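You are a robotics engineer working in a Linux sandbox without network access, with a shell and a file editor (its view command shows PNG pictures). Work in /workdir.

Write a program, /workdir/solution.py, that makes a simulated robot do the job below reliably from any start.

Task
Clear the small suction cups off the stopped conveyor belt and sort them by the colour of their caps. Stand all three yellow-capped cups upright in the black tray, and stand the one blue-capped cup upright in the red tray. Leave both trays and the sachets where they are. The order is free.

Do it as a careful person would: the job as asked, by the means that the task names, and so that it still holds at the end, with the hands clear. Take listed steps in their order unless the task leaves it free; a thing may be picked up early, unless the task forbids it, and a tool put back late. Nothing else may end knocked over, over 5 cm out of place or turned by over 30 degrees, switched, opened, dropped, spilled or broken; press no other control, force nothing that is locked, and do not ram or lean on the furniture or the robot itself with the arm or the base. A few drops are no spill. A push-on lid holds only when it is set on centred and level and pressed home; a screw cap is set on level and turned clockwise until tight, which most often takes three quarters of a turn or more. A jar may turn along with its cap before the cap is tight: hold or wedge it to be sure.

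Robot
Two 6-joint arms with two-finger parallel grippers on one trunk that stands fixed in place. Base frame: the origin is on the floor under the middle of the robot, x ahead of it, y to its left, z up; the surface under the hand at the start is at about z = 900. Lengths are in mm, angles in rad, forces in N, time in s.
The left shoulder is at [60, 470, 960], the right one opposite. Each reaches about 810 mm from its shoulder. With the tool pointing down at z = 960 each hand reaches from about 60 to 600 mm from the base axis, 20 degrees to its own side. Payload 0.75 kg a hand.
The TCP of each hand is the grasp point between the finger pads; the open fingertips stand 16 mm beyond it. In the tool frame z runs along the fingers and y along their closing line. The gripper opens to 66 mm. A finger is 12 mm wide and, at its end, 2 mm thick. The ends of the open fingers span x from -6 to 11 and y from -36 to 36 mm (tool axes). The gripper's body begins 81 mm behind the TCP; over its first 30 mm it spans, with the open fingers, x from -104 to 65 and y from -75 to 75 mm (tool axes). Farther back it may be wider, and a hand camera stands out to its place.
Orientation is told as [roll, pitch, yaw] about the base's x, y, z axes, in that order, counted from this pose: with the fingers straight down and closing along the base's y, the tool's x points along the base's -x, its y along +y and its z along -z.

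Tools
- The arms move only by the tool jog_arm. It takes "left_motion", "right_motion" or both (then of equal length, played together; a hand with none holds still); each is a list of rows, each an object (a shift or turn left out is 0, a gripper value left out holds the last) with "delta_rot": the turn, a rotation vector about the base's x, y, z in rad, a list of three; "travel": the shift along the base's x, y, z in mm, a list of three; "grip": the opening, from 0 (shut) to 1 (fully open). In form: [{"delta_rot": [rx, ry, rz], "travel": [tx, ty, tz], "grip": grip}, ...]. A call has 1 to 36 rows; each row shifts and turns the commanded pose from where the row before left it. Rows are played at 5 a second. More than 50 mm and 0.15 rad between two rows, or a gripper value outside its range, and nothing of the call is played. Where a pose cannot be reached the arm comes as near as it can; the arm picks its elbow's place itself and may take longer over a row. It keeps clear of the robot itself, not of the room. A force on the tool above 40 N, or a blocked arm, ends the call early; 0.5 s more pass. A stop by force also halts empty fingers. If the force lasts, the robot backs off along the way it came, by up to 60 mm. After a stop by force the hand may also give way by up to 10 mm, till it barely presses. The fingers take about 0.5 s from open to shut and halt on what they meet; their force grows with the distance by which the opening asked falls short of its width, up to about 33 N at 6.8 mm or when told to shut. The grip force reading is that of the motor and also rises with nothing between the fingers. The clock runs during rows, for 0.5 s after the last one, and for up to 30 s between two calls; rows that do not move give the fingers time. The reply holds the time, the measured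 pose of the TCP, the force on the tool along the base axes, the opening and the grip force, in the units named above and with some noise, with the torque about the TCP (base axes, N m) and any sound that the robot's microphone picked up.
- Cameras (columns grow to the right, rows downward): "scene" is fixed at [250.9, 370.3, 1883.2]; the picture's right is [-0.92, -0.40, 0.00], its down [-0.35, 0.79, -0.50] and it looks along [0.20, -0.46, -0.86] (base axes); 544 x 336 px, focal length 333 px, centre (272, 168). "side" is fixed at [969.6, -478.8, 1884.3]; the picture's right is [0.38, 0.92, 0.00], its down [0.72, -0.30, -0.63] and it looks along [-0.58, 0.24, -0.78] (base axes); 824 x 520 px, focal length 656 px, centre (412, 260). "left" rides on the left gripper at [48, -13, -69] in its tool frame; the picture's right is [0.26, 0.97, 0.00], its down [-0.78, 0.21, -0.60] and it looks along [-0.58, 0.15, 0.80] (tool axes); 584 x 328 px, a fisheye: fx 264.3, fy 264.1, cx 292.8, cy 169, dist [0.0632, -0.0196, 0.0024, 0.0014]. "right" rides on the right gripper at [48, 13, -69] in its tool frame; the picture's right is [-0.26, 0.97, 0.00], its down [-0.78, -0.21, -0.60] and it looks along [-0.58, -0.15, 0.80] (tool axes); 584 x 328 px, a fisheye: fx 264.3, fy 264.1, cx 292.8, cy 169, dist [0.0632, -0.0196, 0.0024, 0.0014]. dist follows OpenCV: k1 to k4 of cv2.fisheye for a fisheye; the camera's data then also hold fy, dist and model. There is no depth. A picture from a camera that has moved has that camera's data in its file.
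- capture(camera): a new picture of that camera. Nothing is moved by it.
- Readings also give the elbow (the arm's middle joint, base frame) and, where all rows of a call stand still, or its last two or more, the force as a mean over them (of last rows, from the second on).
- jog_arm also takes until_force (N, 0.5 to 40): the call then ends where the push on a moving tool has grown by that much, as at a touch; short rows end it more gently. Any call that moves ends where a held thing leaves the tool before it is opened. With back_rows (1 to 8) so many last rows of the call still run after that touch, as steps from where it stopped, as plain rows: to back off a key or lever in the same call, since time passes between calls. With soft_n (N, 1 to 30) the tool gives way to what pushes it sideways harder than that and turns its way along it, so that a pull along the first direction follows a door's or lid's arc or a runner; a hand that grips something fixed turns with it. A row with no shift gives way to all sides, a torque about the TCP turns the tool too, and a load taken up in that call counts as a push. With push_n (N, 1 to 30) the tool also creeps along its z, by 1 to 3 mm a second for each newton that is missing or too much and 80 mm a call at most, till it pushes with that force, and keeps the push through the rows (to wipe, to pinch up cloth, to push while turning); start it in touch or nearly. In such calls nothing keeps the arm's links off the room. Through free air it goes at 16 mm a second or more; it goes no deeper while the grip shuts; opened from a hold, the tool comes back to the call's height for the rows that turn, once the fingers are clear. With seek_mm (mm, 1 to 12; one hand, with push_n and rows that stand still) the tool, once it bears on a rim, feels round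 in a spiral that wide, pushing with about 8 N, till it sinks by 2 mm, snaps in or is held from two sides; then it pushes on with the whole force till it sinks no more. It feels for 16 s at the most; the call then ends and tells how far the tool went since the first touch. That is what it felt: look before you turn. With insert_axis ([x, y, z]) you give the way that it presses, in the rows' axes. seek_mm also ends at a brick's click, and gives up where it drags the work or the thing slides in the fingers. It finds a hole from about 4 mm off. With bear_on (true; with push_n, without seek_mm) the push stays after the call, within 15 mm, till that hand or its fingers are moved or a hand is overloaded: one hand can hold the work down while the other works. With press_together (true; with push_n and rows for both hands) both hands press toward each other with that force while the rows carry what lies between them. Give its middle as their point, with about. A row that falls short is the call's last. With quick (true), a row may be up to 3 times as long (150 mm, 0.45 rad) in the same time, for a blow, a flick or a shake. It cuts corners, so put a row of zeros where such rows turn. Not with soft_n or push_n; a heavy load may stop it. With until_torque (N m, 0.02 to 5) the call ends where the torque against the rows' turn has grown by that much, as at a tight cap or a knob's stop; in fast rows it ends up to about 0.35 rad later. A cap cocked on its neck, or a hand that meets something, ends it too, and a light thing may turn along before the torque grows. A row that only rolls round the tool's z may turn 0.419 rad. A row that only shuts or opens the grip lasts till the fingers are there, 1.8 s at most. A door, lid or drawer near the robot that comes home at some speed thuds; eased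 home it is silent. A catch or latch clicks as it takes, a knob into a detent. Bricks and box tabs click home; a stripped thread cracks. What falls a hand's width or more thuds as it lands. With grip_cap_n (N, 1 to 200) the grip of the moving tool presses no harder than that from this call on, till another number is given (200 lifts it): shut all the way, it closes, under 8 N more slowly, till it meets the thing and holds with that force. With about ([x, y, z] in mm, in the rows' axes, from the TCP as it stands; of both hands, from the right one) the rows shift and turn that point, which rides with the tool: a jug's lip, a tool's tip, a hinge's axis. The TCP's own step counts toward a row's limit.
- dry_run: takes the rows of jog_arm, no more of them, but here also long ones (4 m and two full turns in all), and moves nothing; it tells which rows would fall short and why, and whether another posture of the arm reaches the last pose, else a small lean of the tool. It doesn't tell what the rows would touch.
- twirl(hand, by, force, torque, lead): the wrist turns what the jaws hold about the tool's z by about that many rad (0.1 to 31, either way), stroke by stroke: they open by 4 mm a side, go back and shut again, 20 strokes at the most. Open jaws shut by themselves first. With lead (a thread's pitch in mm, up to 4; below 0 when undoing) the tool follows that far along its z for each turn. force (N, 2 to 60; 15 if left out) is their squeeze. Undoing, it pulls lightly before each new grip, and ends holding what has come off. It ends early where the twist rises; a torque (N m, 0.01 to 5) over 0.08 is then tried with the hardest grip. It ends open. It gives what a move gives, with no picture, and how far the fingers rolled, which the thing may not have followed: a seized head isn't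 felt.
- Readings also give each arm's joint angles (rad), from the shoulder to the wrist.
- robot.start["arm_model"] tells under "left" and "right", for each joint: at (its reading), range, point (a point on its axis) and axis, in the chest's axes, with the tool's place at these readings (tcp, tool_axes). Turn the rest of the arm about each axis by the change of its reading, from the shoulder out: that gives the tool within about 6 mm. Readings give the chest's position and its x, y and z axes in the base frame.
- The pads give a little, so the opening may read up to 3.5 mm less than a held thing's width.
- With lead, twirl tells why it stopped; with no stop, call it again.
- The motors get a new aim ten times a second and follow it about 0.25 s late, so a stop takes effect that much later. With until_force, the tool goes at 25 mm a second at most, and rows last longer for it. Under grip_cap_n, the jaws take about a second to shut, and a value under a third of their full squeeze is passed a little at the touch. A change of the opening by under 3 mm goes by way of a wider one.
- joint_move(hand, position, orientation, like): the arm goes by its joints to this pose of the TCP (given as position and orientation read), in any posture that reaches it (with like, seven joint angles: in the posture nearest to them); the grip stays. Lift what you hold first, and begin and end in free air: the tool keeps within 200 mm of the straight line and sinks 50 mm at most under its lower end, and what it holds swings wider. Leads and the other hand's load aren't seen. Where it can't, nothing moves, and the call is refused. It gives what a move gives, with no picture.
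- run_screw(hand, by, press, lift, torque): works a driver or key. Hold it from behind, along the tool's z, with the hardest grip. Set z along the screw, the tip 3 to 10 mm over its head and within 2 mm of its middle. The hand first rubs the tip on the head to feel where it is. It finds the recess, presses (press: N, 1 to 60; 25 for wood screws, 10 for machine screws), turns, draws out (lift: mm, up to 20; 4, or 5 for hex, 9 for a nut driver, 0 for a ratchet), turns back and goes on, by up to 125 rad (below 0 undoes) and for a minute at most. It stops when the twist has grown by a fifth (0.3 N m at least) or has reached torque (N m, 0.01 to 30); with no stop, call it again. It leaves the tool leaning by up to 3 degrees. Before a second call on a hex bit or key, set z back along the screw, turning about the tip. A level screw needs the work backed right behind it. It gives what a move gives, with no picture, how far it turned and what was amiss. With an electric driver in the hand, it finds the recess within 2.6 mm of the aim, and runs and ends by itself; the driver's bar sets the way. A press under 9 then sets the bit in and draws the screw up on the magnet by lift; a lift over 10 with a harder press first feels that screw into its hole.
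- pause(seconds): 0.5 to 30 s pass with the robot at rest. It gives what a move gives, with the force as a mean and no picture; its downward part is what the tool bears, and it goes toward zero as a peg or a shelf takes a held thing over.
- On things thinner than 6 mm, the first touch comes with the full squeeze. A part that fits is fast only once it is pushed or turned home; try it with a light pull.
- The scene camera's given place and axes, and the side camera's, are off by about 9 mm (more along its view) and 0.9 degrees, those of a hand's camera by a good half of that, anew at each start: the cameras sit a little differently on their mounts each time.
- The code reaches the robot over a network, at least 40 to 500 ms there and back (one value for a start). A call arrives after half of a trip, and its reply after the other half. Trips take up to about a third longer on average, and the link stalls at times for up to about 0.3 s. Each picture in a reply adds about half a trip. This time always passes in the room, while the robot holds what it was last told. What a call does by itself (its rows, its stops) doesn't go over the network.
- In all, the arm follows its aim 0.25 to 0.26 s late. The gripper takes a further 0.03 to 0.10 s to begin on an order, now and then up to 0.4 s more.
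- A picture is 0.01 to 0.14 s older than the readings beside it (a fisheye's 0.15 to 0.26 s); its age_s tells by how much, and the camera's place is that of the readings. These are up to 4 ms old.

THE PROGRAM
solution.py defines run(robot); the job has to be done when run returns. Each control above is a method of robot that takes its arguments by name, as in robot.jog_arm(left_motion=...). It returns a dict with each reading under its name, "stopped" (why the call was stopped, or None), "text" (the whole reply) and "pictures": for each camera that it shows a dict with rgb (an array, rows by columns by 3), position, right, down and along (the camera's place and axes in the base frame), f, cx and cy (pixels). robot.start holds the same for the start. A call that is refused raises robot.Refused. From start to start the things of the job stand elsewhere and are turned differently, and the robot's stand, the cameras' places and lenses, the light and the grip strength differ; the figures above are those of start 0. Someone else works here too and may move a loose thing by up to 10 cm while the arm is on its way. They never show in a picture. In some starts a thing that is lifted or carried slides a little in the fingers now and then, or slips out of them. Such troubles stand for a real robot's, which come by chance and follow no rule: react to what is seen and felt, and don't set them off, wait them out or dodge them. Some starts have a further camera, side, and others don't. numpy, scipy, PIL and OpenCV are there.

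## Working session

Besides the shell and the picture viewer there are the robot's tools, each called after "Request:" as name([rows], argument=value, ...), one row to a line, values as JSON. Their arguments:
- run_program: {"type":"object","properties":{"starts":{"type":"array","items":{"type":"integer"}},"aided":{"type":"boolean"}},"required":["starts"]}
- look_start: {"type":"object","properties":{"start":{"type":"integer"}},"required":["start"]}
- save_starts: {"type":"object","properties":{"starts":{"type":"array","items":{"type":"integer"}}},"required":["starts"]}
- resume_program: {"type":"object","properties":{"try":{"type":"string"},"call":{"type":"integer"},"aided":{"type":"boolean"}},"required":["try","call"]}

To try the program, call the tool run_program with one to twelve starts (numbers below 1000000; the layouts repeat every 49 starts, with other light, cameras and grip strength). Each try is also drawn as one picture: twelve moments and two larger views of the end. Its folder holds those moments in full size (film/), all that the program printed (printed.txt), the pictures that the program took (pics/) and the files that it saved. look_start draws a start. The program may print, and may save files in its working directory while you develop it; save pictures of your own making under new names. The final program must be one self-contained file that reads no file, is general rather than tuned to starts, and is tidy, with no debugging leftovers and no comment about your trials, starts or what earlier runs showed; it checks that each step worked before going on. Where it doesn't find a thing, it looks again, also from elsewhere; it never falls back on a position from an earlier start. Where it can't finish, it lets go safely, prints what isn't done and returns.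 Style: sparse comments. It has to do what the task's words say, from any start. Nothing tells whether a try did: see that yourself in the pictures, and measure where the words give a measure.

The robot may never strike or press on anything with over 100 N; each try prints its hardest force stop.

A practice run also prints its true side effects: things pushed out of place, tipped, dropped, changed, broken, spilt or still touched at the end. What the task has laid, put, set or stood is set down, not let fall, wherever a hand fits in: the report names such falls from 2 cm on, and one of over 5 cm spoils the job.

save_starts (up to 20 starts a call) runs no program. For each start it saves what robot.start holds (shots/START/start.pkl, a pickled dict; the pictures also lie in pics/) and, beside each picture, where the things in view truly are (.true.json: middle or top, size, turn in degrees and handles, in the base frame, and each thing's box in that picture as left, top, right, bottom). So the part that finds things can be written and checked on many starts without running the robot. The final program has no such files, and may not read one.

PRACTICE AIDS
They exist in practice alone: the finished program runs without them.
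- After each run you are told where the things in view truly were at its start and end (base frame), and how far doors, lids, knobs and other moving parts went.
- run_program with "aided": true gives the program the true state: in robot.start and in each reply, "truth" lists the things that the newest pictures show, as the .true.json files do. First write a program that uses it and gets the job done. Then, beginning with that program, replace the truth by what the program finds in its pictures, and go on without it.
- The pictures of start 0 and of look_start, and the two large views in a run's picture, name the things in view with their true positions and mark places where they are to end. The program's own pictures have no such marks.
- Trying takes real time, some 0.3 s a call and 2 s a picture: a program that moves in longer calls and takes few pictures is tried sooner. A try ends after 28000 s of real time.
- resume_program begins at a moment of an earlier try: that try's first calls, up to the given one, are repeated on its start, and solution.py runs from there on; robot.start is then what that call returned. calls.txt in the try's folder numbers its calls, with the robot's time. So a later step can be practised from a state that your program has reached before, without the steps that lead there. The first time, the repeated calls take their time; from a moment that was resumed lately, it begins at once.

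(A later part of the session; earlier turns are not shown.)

```bash
cd /workdir; mkdir -p dev; cat > dev/common.py <<'E'
import pickle, json, glob, numpy as np
def load(i):
    s=pickle.load(open(f'/workdir/shots/{i}/start.pkl','rb'))
    th={}
    for f in glob.glob(f'/workdir/shots/{i}/pics/*.true.json'):
        for t in json.load(open(f))['things']:
            if 'centre' in t: th[(t['name'],tuple(t['centre']))]=t
    return s,list(th.values())
E
cat > dev/list.py <<'E'
from common import *
for i in range(60):
    s,th=load(i)
    print(i,list(s['pictures']),'L',s['left_position'],'R',s['right_position'],'chest',s['chest position'], np.round(s['pictures']['scene']['position']), s['pictures']['scene']['f'],s['pictures']['scene']['rgb'].shape)
    print('    ',' | '.join(f"{t['name'][:6]} {[int(x) for x in t['centre']]} {t.get('yaw','')if 'cup' not in t['name'] else ''}" for t in sorted(th,key=lambda t:t['name'])))
E
cd dev; python3 list.py
```

```text
0 ['scene', 'right', 'left', 'side'] L [275.9, 90.7, 1093.8] R [322.2, -724.2, 1082.1] chest [0.1, -0.1, 960.0] [ 251.  370. 1883.] 333.3 (336, 544, 3)
     black  [526, -218, 914] 105.0 | blue-c [466, 130, 921]  | convey [505, -856, 871]  | red ho [500, 260, 914] 90.0 | weed k [420, 370, 903] -172.0 | yellow [554, -57, 921]  | yellow [521, 4, 921]  | yellow [598, 129, 921] 
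1 ['scene', 'right', 'left', 'side'] L [269.7, 106.9, 1093.5] R [339.7, -705.0, 1081.9] chest [0.0, -0.1, 960.1] [1087. -558. 1850.] 461.6 (336, 544, 3)
     black  [519, -170, 914] 106.0 | blue-c [495, 141, 921]  | convey [505, -807, 871]  | red ho [608, 348, 915] -160.0 | weed k [420, 420, 903] -172.0 | weed k [467, -1074, 903] -9.0 | yellow [533, -10, 921]  | yellow [469, 75, 921]  | yellow [606, 96, 921] 
2 ['scene', 'right', 'left', 'side'] L [307.1, 176.2, 1122.7] R [279.9, -77.2, 1118.7] chest [-0.0, -0.1, 960.1] [ 712. -402. 1648.] 461.6 (336, 544, 3)
     black  [480, -115, 914] 85.0 | blue-c [520, 190, 921]  | red ho [500, 310, 914] 90.0 | weed k [420, 420, 903] -172.0 | yellow [581, 25, 921]  | yellow [483, 57, 921]  | yellow [628, 82, 921] 
3 ['scene', 'right', 'left', 'side'] L [273.1, 96.7, 1120.3] R [266.5, -114.6, 1094.1] chest [0.1, -0.0, 960.0] [1062. -330. 1471.] 449.9 (336, 544, 3)
     black  [534, -180, 914] 103.0 | blue-c [470, 140, 921]  | red ho [500, 260, 914] 90.0 | weed k [420, 370, 903] -172.0 | yellow [545, -17, 921]  | yellow [473, 53, 921]  | yellow [660, 136, 921] 
4 ['scene', 'right', 'left', 'side'] L [307.5, 176.9, 1117.9] R [283.0, -64.5, 1093.7] chest [-0.0, 0.1, 959.8] [1171. -311. 1948.] 461.6 (336, 544, 3)
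     black  [553, -171, 914] 11.0 | blue-c [504, 176, 921]  | red ho [500, 310, 914] 90.0 | weed k [420, 420, 903] -172.0 | yellow [543, 20, 921]  | yellow [481, 119, 921]  | yellow [582, 154, 921] 
5 ['scene', 'right', 'left', 'side'] L [280.8, 73.2, 1094.2] R [306.6, -177.4, 1135.5] chest [0.1, 0.1, 959.9] [ 738. -642. 1580.] 403.0 (336, 544, 3)
     black  [555, -272, 914] 94.0 | blue-c [542, 92, 921]  | red ho [550, 210, 914] 90.0 | weed k [470, 320, 903] -172.0 | yellow [575, -122, 921]  | yellow [537, -36, 921]  | yellow [672, 94, 921] 
6 ['scene', 'right', 'left', 'side'] L [280.2, 77.4, 1092.9] R [297.2, -193.4, 1132.6] chest [0.2, 0.1, 960.1] [ 967.  402. 1505.] 398.2 (336, 544, 3)
     black  [500, -200, 914] 90.0 | blue-c [494, 74, 921]  | red ho [482, 213, 914] 98.0 | weed k [420, 370, 903] -172.0 | yellow [540, -74, 921]  | yellow [483, -32, 921]  | yellow [592, 14, 921] 
7 ['scene', 'right', 'left', 'side'] L [266.1, 116.2, 1093.8] R [271.7, -102.2, 1093.5] chest [0.1, -0.0, 959.8] [ 872. -305. 1772.] 461.6 (336, 544, 3)
     black  [498, -228, 914] -10.0 | blue-c [481, 129, 921]  | red ho [572, 272, 914] 3.0 | weed k [420, 370, 903] -172.0 | yellow [570, -24, 921]  | yellow [512, 15, 921]  | yellow [588, 88, 921] 
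8 ['scene', 'right', 'left', 'side'] L [285.4, 52.6, 1093.1] R [299.6, -190.1, 1118.5] chest [-0.1, 0.0, 960.2] [1054.  186. 1620.] 406.2 (336, 544, 3)
     black  [587, -250, 914] -82.0 | blue-c [580, 40, 921]  | red ho [590, 162, 914] -94.0 | weed k [470, 320, 903] -172.0 | yellow [610, -99, 921]  | yellow [545, -38, 921]  | yellow [647, -15, 921] 
9 ['scene', 'right', 'left', 'side'] L [282.0, 69.8, 1093.2] R [315.6, -161.2, 1093.9] chest [-0.1, 0.1, 960.2] [ 886. -272. 1705.] 402.4 (336, 544, 3)
     black  [500, -250, 914] 90.0 | blue-c [472, 80, 921]  | red ho [500, 210, 914] 90.0 | weed k [420, 320, 903] -172.0 | yellow [575, -120, 921]  | yellow [531, -47, 921]  | yellow [641, 5, 921] 
10 ['scene', 'right', 'left', 'side'] L [311.7, 169.3, 1126.9] R [343.6, -700.6, 1085.1] chest [-0.1, -0.1, 960.1] [ 401. -948. 1754.] 461.6 (336, 544, 3)
     black  [500, -150, 914] 90.0 | blue-c [495, 165, 921]  | convey [505, -806, 871]  | red ho [573, 382, 914] 178.0 | weed k [420, 420, 903] -172.0 | weed k [467, -1074, 903] -9.0 | yellow [570, -23, 921]  | yellow [514, 48, 921]  | yellow [622, 129, 921] 
11 ['scene', 'right', 'left', 'side'] L [260.0, 129.6, 1094.5] R [259.7, -128.1, 1094.4] chest [0.2, -0.0, 960.0] [ 619. -541. 1715.] 408.0 (336, 544, 3)
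     black  [491, -209, 914] 5.0 | blue-c [528, 53, 921]  | red ho [575, 255, 914] -173.0 | weed k [420, 370, 903] -172.0 | yellow [608, -17, 921]  | yellow [467, 8, 921]  | yellow [643, 114, 921] 
12 ['scene', 'right', 'left', 'side'] L [277.1, 86.1, 1093.7] R [311.2, -169.6, 1094.2] chest [0.0, 0.2, 960.0] [ 882.  506. 1564.] 386.1 (336, 544, 3)
     black  [483, -220, 914] -96.0 | blue-c [529, 114, 921]  | red ho [500, 260, 914] 90.0 | weed k [420, 370, 903] -172.0 | yellow [554, -75, 921]  | yellow [527, 51, 921]  | yellow [656, 96, 921] 
13 ['scene', 'right', 'left', 'side'] L [278.2, 82.4, 1093.6] R [302.1, -184.8, 1094.8] chest [-0.1, 0.0, 960.1] [ 793.  716. 1532.] 350.8 (336, 544, 3)
     black  [541, -230, 914] -39.0 | blue-c [501, 60, 921]  | red ho [606, 300, 914] -3.0 | weed k [420, 370, 903] -172.0 | yellow [550, -50, 921]  | yellow [474, -14, 921]  | yellow [567, 30, 921] 
14 ['scene', 'right', 'left', 'side'] L [336.7, 248.2, 1095.0] R [274.1, -95.0, 1093.6] chest [0.1, 0.1, 960.0] [1011. -324. 1473.] 461.6 (336, 544, 3)
     black  [526, -108, 914] -99.0 | blue-c [550, 137, 921]  | red ho [500, 360, 914] 90.0 | weed k [420, 470, 903] -172.0 | yellow [583, 36, 921]  | yellow [488, 95, 921]  | yellow [621, 227, 921] 
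15 ['scene', 'right', 'left', 'side'] L [285.3, 56.3, 1093.1] R [298.8, -190.9, 1094.6] chest [0.1, 0.1, 959.9] [ 703. -483. 1693.] 408.5 (336, 544, 3)
     black  [500, -250, 914] 90.0 | blue-c [504, 88, 921]  | red ho [500, 210, 914] 90.0 | weed k [420, 320, 903] -172.0 | yellow [530, -131, 921]  | yellow [491, -39, 921]  | yellow [588, 71, 921] 
16 ['scene', 'right', 'left', 'side'] L [282.3, 66.2, 1093.8] R [311.8, -168.4, 1094.6] chest [-0.2, -0.0, 959.9] [ 821.  420. 1645.] 364.6 (336, 544, 3)
     black  [489, -275, 914] -19.0 | blue-c [522, 22, 921]  | red ho [500, 210, 914] 90.0 | weed k [420, 320, 903] -172.0 | yellow [553, -83, 921]  | yellow [482, -64, 921]  | yellow [582, 83, 921] 
17 ['scene', 'right', 'left', 'side'] L [271.2, 103.5, 1130.9] R [319.9, -726.0, 1081.9] chest [-0.1, 0.0, 960.2] [ 908.  507. 1792.] 308.0 (336, 544, 3)
     blue-c [535, 41, 921]  | convey [505, -856, 871]  | weed k [420, 370, 903] -172.0 | yellow [550, -50, 921]  | yellow [473, -24, 921]  | yellow [566, 132, 921] 
18 ['scene', 'right', 'left', 'side'] L [312.9, 166.9, 1094.0] R [275.5, -90.2, 1093.5] chest [0.0, -0.1, 960.0] [1142.  -39. 1490.] 461.6 (336, 544, 3)
     black  [482, -154, 914] 180.0 | blue-c [497, 140, 921]  | red ho [500, 310, 914] 90.0 | weed k [420, 420, 903] -172.0 | yellow [539, 24, 921]  | yellow [470, 60, 921]  | yellow [613, 168, 921] 
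19 ['scene', 'right', 'left', 'side'] L [285.1, 54.3, 1093.6] R [344.2, -238.3, 1094.6] chest [-0.1, 0.1, 960.0] [ 949.  559. 1909.] 461.6 (336, 544, 3)
     black  [532, -307, 914] 179.0 | blue-c [522, -1, 921]  | red ho [500, 160, 914] 90.0 | weed k [420, 270, 903] -172.0 | yellow [546, -123, 921]  | yellow [496, -61, 921]  | yellow [603, -36, 921] 
20 ['scene', 'right', 'left', 'side'] L [310.5, 170.8, 1094.7] R [267.1, -113.8, 1094.5] chest [0.1, -0.1, 959.9] [ 743.  795. 1481.] 357.9 (336, 544, 3)
     black  [500, -150, 914] 90.0 | blue-c [495, 147, 921]  | red ho [594, 314, 914] -167.0 | weed k [420, 420, 903] -172.0 | yellow [569, -29, 921]  | yellow [504, 6, 921]  | yellow [641, 150, 921] 
21 ['scene', 'right', 'left', 'side'] L [260.4, 128.2, 1093.9] R [267.0, -114.6, 1094.6] chest [0.1, -0.1, 959.9] [1179. -225. 1521.] 461.6 (336, 544, 3)
     black  [555, -224, 914] 10.0 | blue-c [517, 127, 921]  | red ho [592, 269, 914] 175.0 | weed k [420, 370, 903] -172.0 | yellow [571, -49, 921]  | yellow [524, 42, 921]  | yellow [628, 68, 921] 
22 ['scene', 'right', 'left', 'side'] L [272.1, 100.0, 1094.3] R [306.2, -740.4, 1082.7] chest [-0.1, -0.1, 960.0] [1083. -216. 1894.] 447.3 (336, 544, 3)
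     blue-c [526, 68, 921]  | convey [505, -906, 871]  | red ho [606, 218, 914] 4.0 | weed k [420, 320, 903] -172.0 | yellow [579, -84, 921]  | yellow [525, 5, 921]  | yellow [636, 63, 921] 
23 ['scene', 'right', 'left', 'side'] L [311.8, 169.3, 1094.7] R [283.9, -60.5, 1093.7] chest [0.2, -0.0, 960.0] [ 579. -530. 1684.] 383.9 (336, 544, 3)
     black  [466, -147, 914] -39.0 | blue-c [534, 183, 921]  | red ho [565, 349, 914] -177.0 | weed k [420, 420, 903] -172.0 | yellow [550, 44, 921]  | yellow [485, 64, 921]  | yellow [657, 178, 921] 
24 ['scene', 'right', 'left', 'side'] L [270.8, 104.4, 1093.7] R [264.5, -119.2, 1115.3] chest [0.0, 0.2, 960.0] [ 932. -132. 1789.] 461.6 (336, 544, 3)
     black  [530, -202, 914] 13.0 | blue-c [512, 127, 921]  | red ho [567, 320, 914] -179.0 | weed k [420, 370, 903] -172.0 | yellow [542, -7, 921]  | yellow [470, 10, 921]  | yellow [583, 100, 921] 
25 ['scene', 'right', 'left', 'side'] L [281.2, 72.3, 1122.6] R [305.3, -179.7, 1095.2] chest [0.2, -0.0, 960.0] [ 877. -312. 1685.] 404.4 (336, 544, 3)
     black  [493, -224, 914] 90.0 | blue-c [469, 77, 921]  | red ho [500, 260, 914] 90.0 | weed k [420, 370, 903] -172.0 | yellow [535, -36, 921]  | yellow [471, -15, 921]  | yellow [588, 40, 921] 
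26 ['scene', 'right', 'left', 'side'] L [269.8, 106.2, 1093.9] R [304.4, -181.8, 1094.4] chest [-0.1, -0.1, 960.1] [ 539. -567. 1681.] 360.7 (336, 544, 3)
     black  [504, -229, 914] 106.0 | blue-c [502, 83, 921]  | red ho [500, 260, 914] 90.0 | weed k [420, 370, 903] -172.0 | yellow [575, -71, 921]  | yellow [469, -45, 921]  | yellow [595, 40, 921] 
27 ['scene', 'right', 'left', 'side'] L [301.1, 186.5, 1095.0] R [263.4, -122.2, 1094.3] chest [-0.1, 0.0, 959.9] [ 735.  492. 1708.] 370.1 (336, 544, 3)
     black  [467, -173, 914] 90.0 | blue-c [488, 144, 921]  | red ho [500, 310, 914] 90.0 | weed k [420, 420, 903] -172.0 | yellow [544, -23, 921]  | yellow [489, 81, 921]  | yellow [582, 161, 921] 
28 ['scene', 'right', 'left', 'side'] L [279.1, 79.2, 1093.8] R [311.6, -168.0, 1094.8] chest [-0.0, 0.1, 960.1] [ 676.  542. 1618.] 362.4 (336, 544, 3)
     black  [491, -227, 914] 22.0 | blue-c [466, 69, 921]  | red ho [488, 214, 914] 83.0 | weed k [420, 370, 903] -172.0 | yellow [550, -50, 921]  | yellow [481, -30, 921]  | yellow [607, 21, 921] 
29 ['scene', 'right', 'left', 'side'] L [282.2, 68.3, 1093.6] R [313.8, -164.0, 1094.2] chest [-0.1, 0.2, 960.3] [1025. -518. 1528.] 461.6 (336, 544, 3)
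     black  [508, -267, 914] 178.0 | blue-c [510, 60, 921]  | red ho [588, 172, 915] 94.0 | weed k [420, 320, 903] -172.0 | yellow [534, -110, 921]  | yellow [474, -2, 921]  | yellow [659, 45, 921] 
30 ['scene', 'right', 'left', 'side'] L [277.2, 86.3, 1094.3] R [269.4, -108.0, 1094.4] chest [-0.0, 0.2, 959.9] [ 868. -636. 1518.] 460.2 (336, 544, 3)
     black  [545, -230, 914] -106.0 | blue-c [495, 110, 921]  | red ho [603, 321, 915] -162.0 | weed k [420, 370, 903] -172.0 | yellow [565, 3, 921]  | yellow [469, 48, 921]  | yellow [602, 79, 921] 
31 ['scene', 'right', 'left', 'side'] L [333.3, 252.8, 1094.4] R [278.2, -82.3, 1093.5] chest [-0.0, 0.1, 960.1] [1159.  -41. 1495.] 461.6 (336, 544, 3)
     black  [532, -122, 914] -4.0 | blue-c [509, 188, 921]  | red ho [500, 360, 914] 90.0 | weed k [420, 470, 903] -172.0 | yellow [525, 89, 921]  | yellow [470, 110, 921]  | yellow [627, 226, 921] 
32 ['scene', 'right', 'left', 'side'] L [264.7, 118.2, 1094.4] R [318.9, -727.3, 1082.7] chest [-0.1, 0.1, 960.0] [1221. -416. 1686.] 428.3 (336, 544, 3)
     blue-c [488, 102, 921]  | convey [505, -856, 871]  | red ho [500, 260, 914] 90.0 | weed k [420, 370, 903] -172.0 | yellow [531, -72, 921]  | yellow [490, 36, 921]  | yellow [645, 122, 921] 
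33 ['scene', 'right', 'left', 'side'] L [265.3, 117.8, 1094.0] R [313.7, -164.4, 1094.5] chest [-0.0, 0.1, 960.1] [ 375.  529. 1697.] 364.8 (336, 544, 3)
     black  [553, -209, 914] -87.0 | blue-c [539, 65, 921]  | red ho [500, 260, 914] 90.0 | weed k [420, 370, 903] -172.0 | yellow [570, -58, 921]  | yellow [472, -30, 921]  | yellow [641, 38, 921] 
34 ['scene', 'right', 'left', 'side'] L [264.8, 119.7, 1094.7] R [311.1, -169.7, 1094.4] chest [-0.1, 0.1, 960.1] [ 933.  468. 1601.] 378.9 (336, 544, 3)
     black  [601, -226, 914] 169.0 | blue-c [527, 122, 921]  | red ho [550, 260, 914] 90.0 | weed k [470, 370, 903] -172.0 | yellow [654, -61, 921]  | yellow [515, -25, 921]  | yellow [685, 84, 921] 
35 ['scene', 'right', 'left', 'side'] L [274.8, 92.9, 1093.4] R [272.1, -100.4, 1094.0] chest [0.0, 0.1, 960.1] [1034. -149. 1571.] 414.3 (336, 544, 3)
     black  [546, -153, 914] -86.0 | blue-c [481, 67, 921]  | red ho [500, 260, 914] 90.0 | weed k [420, 370, 903] -172.0 | yellow [521, -10, 921]  | yellow [470, 10, 921]  | yellow [614, 83, 921] 
36 ['scene', 'right', 'left', 'side'] L [264.5, 120.1, 1094.8] R [264.7, -118.0, 1094.1] chest [-0.0, 0.0, 960.2] [ 851. -453. 1680.] 438.2 (336, 544, 3)
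     black  [560, -219, 915] -57.0 | blue-c [531, 95, 921]  | red ho [542, 232, 914] 88.0 | weed k [420, 370, 903] -172.0 | yellow [550, -50, 921]  | yellow [492, -13, 921]  | yellow [659, 83, 921] 
37 ['scene', 'right', 'left', 'side'] L [264.3, 120.1, 1094.0] R [273.4, -96.9, 1093.4] chest [0.1, -0.0, 960.0] [ 681.  612. 1579.] 368.9 (336, 544, 3)
     black  [531, -209, 914] -164.0 | blue-c [483, 117, 921]  | red ho [500, 260, 914] 90.0 | weed k [420, 370, 903] -172.0 | yellow [528, -24, 921]  | yellow [473, 34, 921]  | yellow [629, 111, 921] 
38 ['scene', 'right', 'left', 'side'] L [267.3, 113.3, 1094.2] R [268.9, -109.8, 1125.8] chest [0.1, -0.0, 960.0] [ 921.  457. 1589.] 370.5 (336, 544, 3)
     black  [486, -217, 914] 131.0 | blue-c [517, 72, 921]  | red ho [542, 225, 914] -82.0 | weed k [420, 370, 903] -172.0 | yellow [564, -29, 921]  | yellow [492, -6, 921]  | yellow [643, 105, 921] 
39 ['scene', 'right', 'left', 'side'] L [262.2, 124.8, 1093.6] R [280.4, -73.8, 1093.8] chest [-0.0, 0.1, 960.0] [ 563. -480. 1693.] 358.3 (336, 544, 3)
     black  [551, -151, 915] -119.0 | blue-c [491, 125, 921]  | red ho [500, 310, 914] 90.0 | weed k [420, 420, 903] -172.0 | yellow [526, 40, 921]  | yellow [470, 60, 921]  | yellow [592, 97, 921] 
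40 ['scene', 'right', 'left', 'side'] L [310.3, 171.9, 1094.3] R [267.6, -112.5, 1125.8] chest [0.1, -0.1, 960.0] [ 923.  443. 1628.] 387.4 (336, 544, 3)
     black  [502, -172, 914] -15.0 | blue-c [505, 141, 921]  | red ho [500, 310, 914] 90.0 | weed k [420, 420, 903] -172.0 | yellow [522, 31, 921]  | yellow [470, 60, 921]  | yellow [611, 80, 921] 
41 ['scene', 'right', 'left', 'side'] L [263.3, 122.4, 1117.6] R [274.4, -93.4, 1094.1] chest [0.1, 0.0, 960.0] [ 838.  534. 1622.] 383.9 (336, 544, 3)
     black  [540, -169, 914] 68.0 | blue-c [523, 178, 921]  | red ho [500, 310, 914] 90.0 | weed k [420, 420, 903] -172.0 | yellow [540, 39, 921]  | yellow [523, 99, 921]  | yellow [607, 156, 921] 
42 ['scene', 'right', 'left', 'side'] L [263.1, 123.0, 1094.4] R [261.4, -125.1, 1094.9] chest [0.0, 0.1, 959.9] [ 728.  431. 1720.] 376.5 (336, 544, 3)
     black  [557, -226, 915] -101.0 | blue-c [544, 20, 921]  | red ho [500, 260, 914] 90.0 | weed k [420, 370, 903] -172.0 | yellow [572, -60, 921]  | yellow [479, -32, 921]  | yellow [587, 132, 921] 
43 ['scene', 'right', 'left', 'side'] L [264.2, 119.9, 1121.6] R [275.0, -92.2, 1094.0] chest [0.0, 0.1, 959.9] [1065.  -20. 1619.] 452.3 (336, 544, 3)
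     black  [566, -204, 915] 83.0 | blue-c [532, 111, 921]  | red ho [500, 260, 914] 90.0 | weed k [420, 370, 903] -172.0 | yellow [615, -60, 921]  | yellow [518, 31, 921]  | yellow [633, 119, 921] 
44 ['scene', 'right', 'left', 'side'] L [284.1, 58.0, 1093.9] R [300.6, -187.8, 1094.8] chest [-0.0, 0.2, 960.0] [ 729. -767. 1594.] 389.7 (336, 544, 3)
     black  [545, -323, 915] 125.0 | blue-c [480, 44, 921]  | red ho [601, 252, 915] -152.0 | weed k [420, 270, 903] -172.0 | yellow [567, -144, 921]  | yellow [498, -109, 921]  | yellow [640, -65, 921] 
45 ['scene', 'right', 'left', 'side'] L [314.8, 163.4, 1095.0] R [339.2, -705.6, 1082.9] chest [0.0, 0.1, 959.9] [ 970.  483. 1807.] 366.6 (336, 544, 3)
     black  [501, -173, 914] -79.0 | blue-c [487, 128, 921]  | convey [505, -806, 871]  | red ho [612, 354, 915] -6.0 | weed k [420, 420, 903] -172.0 | weed k [467, -1074, 903] -9.0 | yellow [538, -30, 921]  | yellow [503, 64, 921]  | yellow [583, 135, 921] 
46 ['scene', 'right', 'left', 'side'] L [280.8, 73.1, 1094.4] R [334.4, -250.9, 1095.1] chest [0.1, -0.2, 960.1] [ 885. -324. 1709.] 382.5 (336, 544, 3)
     black  [530, -290, 914] 81.0 | blue-c [467, -20, 921]  | red ho [500, 160, 914] 90.0 | weed k [420, 270, 903] -172.0 | yellow [556, -149, 921]  | yellow [478, -132, 921]  | yellow [573, -82, 921] 
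47 ['scene', 'right', 'left', 'side'] L [268.9, 109.4, 1094.8] R [314.8, -161.8, 1094.3] chest [-0.1, 0.0, 960.0] [ 711. -424. 1693.] 422.2 (336, 544, 3)
     black  [500, -200, 914] 90.0 | blue-c [544, 133, 921]  | red ho [500, 260, 914] 90.0 | weed k [420, 370, 903] -172.0 | yellow [574, -74, 921]  | yellow [499, 39, 921]  | yellow [628, 138, 921] 
48 ['scene', 'right', 'left', 'side'] L [314.8, 164.0, 1094.1] R [271.5, -102.3, 1094.1] chest [0.0, 0.1, 959.9] [1275.  557. 1825.] 461.6 (336, 544, 3)
     black  [537, -169, 914] 87.0 | blue-c [581, 127, 921]  | red ho [619, 288, 914] 92.0 | weed k [470, 420, 903] -172.0 | yellow [610, -21, 921]  | yellow [551, 50, 921]  | yellow [696, 104, 921] 
49 ['scene', 'right', 'left', 'side'] L [264.8, 120.1, 1094.3] R [260.6, -127.9, 1094.3] chest [-0.1, -0.0, 959.8] [1033.  -94. 1643.] 431.3 (336, 544, 3)
     black  [526, -218, 914] 105.0 | blue-c [466, 130, 921]  | red ho [500, 260, 914] 90.0 | weed k [420, 370, 903] -172.0 | yellow [554, -57, 921]  | yellow [521, 4, 921]  | yellow [598, 129, 921] 
50 ['scene', 'right', 'left', 'side'] L [312.9, 167.1, 1094.3] R [339.9, -705.2, 1081.7] chest [0.0, 0.0, 960.0] [1228.   10. 1840.] 439.7 (336, 544, 3)
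     black  [519, -170, 914] 106.0 | blue-c [495, 141, 921]  | convey [505, -807, 871]  | red ho [608, 348, 915] -160.0 | weed k [420, 420, 903] -172.0 | weed k [467, -1074, 903] -9.0 | yellow [533, -10, 921]  | yellow [469, 75, 921]  | yellow [606, 96, 921] 
51 ['scene', 'right', 'left', 'side'] L [266.2, 115.0, 1094.7] R [281.5, -70.2, 1093.3] chest [0.1, -0.1, 959.9] [ 984. -165. 1603.] 461.6 (336, 544, 3)
     black  [480, -115, 914] 85.0 | blue-c [520, 190, 921]  | red ho [500, 310, 914] 90.0 | weed k [420, 420, 903] -172.0 | yellow [581, 25, 921]  | yellow [483, 57, 921]  | yellow [628, 82, 921] 
52 ['scene', 'right', 'left', 'side'] L [270.5, 103.8, 1093.9] R [267.9, -111.6, 1093.8] chest [0.1, -0.1, 960.2] [1337. -458. 1628.] 461.6 (336, 544, 3)
     black  [534, -180, 914] 103.0 | blue-c [470, 140, 921]  | red ho [500, 260, 914] 90.0 | weed k [420, 370, 903] -172.0 | yellow [545, -17, 921]  | yellow [473, 53, 921]  | yellow [660, 136, 921] 
53 ['scene', 'right', 'left', 'side'] L [296.2, 194.7, 1094.4] R [279.1, -81.2, 1093.7] chest [-0.2, -0.1, 960.1] [ 973.  -64. 1718.] 454.8 (336, 544, 3)
     black  [553, -171, 914] 11.0 | blue-c [504, 176, 921]  | red ho [500, 310, 914] 90.0 | weed k [420, 420, 903] -172.0 | yellow [543, 20, 921]  | yellow [481, 119, 921]  | yellow [582, 154, 921] 
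54 ['scene', 'right', 'left', 'side'] L [277.5, 85.3, 1094.0] R [299.1, -746.3, 1080.8] chest [-0.0, 0.0, 960.1] [1324. -484. 1539.] 430.6 (336, 544, 3)
     blue-c [542, 92, 921]  | convey [555, -906, 871]  | red ho [550, 210, 914] 90.0 | weed k [470, 320, 903] -172.0 | yellow [575, -122, 921]  | yellow [537, -36, 921]  | yellow [672, 94, 921] 
55 ['scene', 'right', 'left', 'side'] L [282.3, 68.2, 1093.0] R [260.8, -126.1, 1094.1] chest [-0.1, 0.1, 960.0] [1321.   95. 1785.] 461.6 (336, 544, 3)
     black  [500, -200, 914] 90.0 | blue-c [494, 74, 921]  | red ho [482, 213, 914] 98.0 | weed k [420, 370, 903] -172.0 | yellow [540, -74, 921]  | yellow [483, -32, 921]  | yellow [592, 14, 921] 
56 ['scene', 'right', 'left', 'side'] L [275.1, 93.0, 1125.0] R [273.4, -97.8, 1093.2] chest [-0.0, -0.1, 960.1] [1142. -210. 1554.] 461.6 (336, 544, 3)
     black  [498, -228, 914] -10.0 | blue-c [481, 129, 921]  | red ho [572, 272, 914] 3.0 | weed k [420, 370, 903] -172.0 | yellow [570, -24, 921]  | yellow [512, 15, 921]  | yellow [588, 88, 921] 
57 ['scene', 'right', 'left', 'side'] L [282.6, 65.9, 1093.3] R [298.0, -192.0, 1095.3] chest [0.0, -0.1, 959.9] [1042. -427. 1556.] 442.3 (336, 544, 3)
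     black  [587, -250, 914] -82.0 | blue-c [580, 40, 921]  | red ho [590, 162, 914] -94.0 | weed k [470, 320, 903] -172.0 | yellow [610, -99, 921]  | yellow [545, -38, 921]  | yellow [647, -15, 921] 
58 ['scene', 'right', 'left', 'side'] L [281.6, 70.5, 1093.2] R [293.7, -198.3, 1139.2] chest [-0.2, 0.1, 959.9] [1043.  225. 1556.] 440.6 (336, 544, 3)
     black  [500, -250, 914] 90.0 | blue-c [472, 80, 921]  | red ho [500, 210, 914] 90.0 | weed k [420, 320, 903] -172.0 | yellow [575, -120, 921]  | yellow [531, -47, 921]  | yellow [641, 5, 921] 
59 ['scene', 'right', 'left', 'side'] L [261.4, 126.3, 1094.1] R [267.8, -111.9, 1094.0] chest [-0.1, 0.0, 960.2] [1171.  -96. 1506.] 461.6 (336, 544, 3)
     black  [500, -150, 914] 90.0 | blue-c [495, 165, 921]  | red ho [573, 382, 914] 178.0 | weed k [420, 420, 903] -172.0 | yellow [570, -23, 921]  | yellow [514, 48, 921]  | yellow [622, 129, 921] 
```

```bash
cd /workdir/dev; cat > mont.py <<'E'
from common import *
import cv2,sys
cam=sys.argv[1]; ids=list(range(int(sys.argv[2]),int(sys.argv[3]))); nc=int(sys.argv[4]) if len(sys.argv)>4 else 3
ims=[]
for i in ids:
    s,_=load(i); im=s['pictures'][cam]['rgb'].copy()
    im=cv2.resize(im,(584,int(584*im.shape[0]/im.shape[1]))) if cam=='side' else im
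    cv2.putText(im,str(i),(5,20),0,0.7,(0,255,0),2); ims.append(im)
while len(ims)%nc: ims.append(ims[0]*0)
cv2.imwrite('m.png',np.vstack([np.hstack(ims[k:k+nc]) for k in range(0,len(ims),nc)])[...,::-1])
E
python3 mont.py scene 0 12; cp m.png m_scene.png; python3 mont.py left 0 12; cp m.png m_left.png; python3 mont.py side 0 12; cp m.png m_side.png
```

```text
(no output)
```

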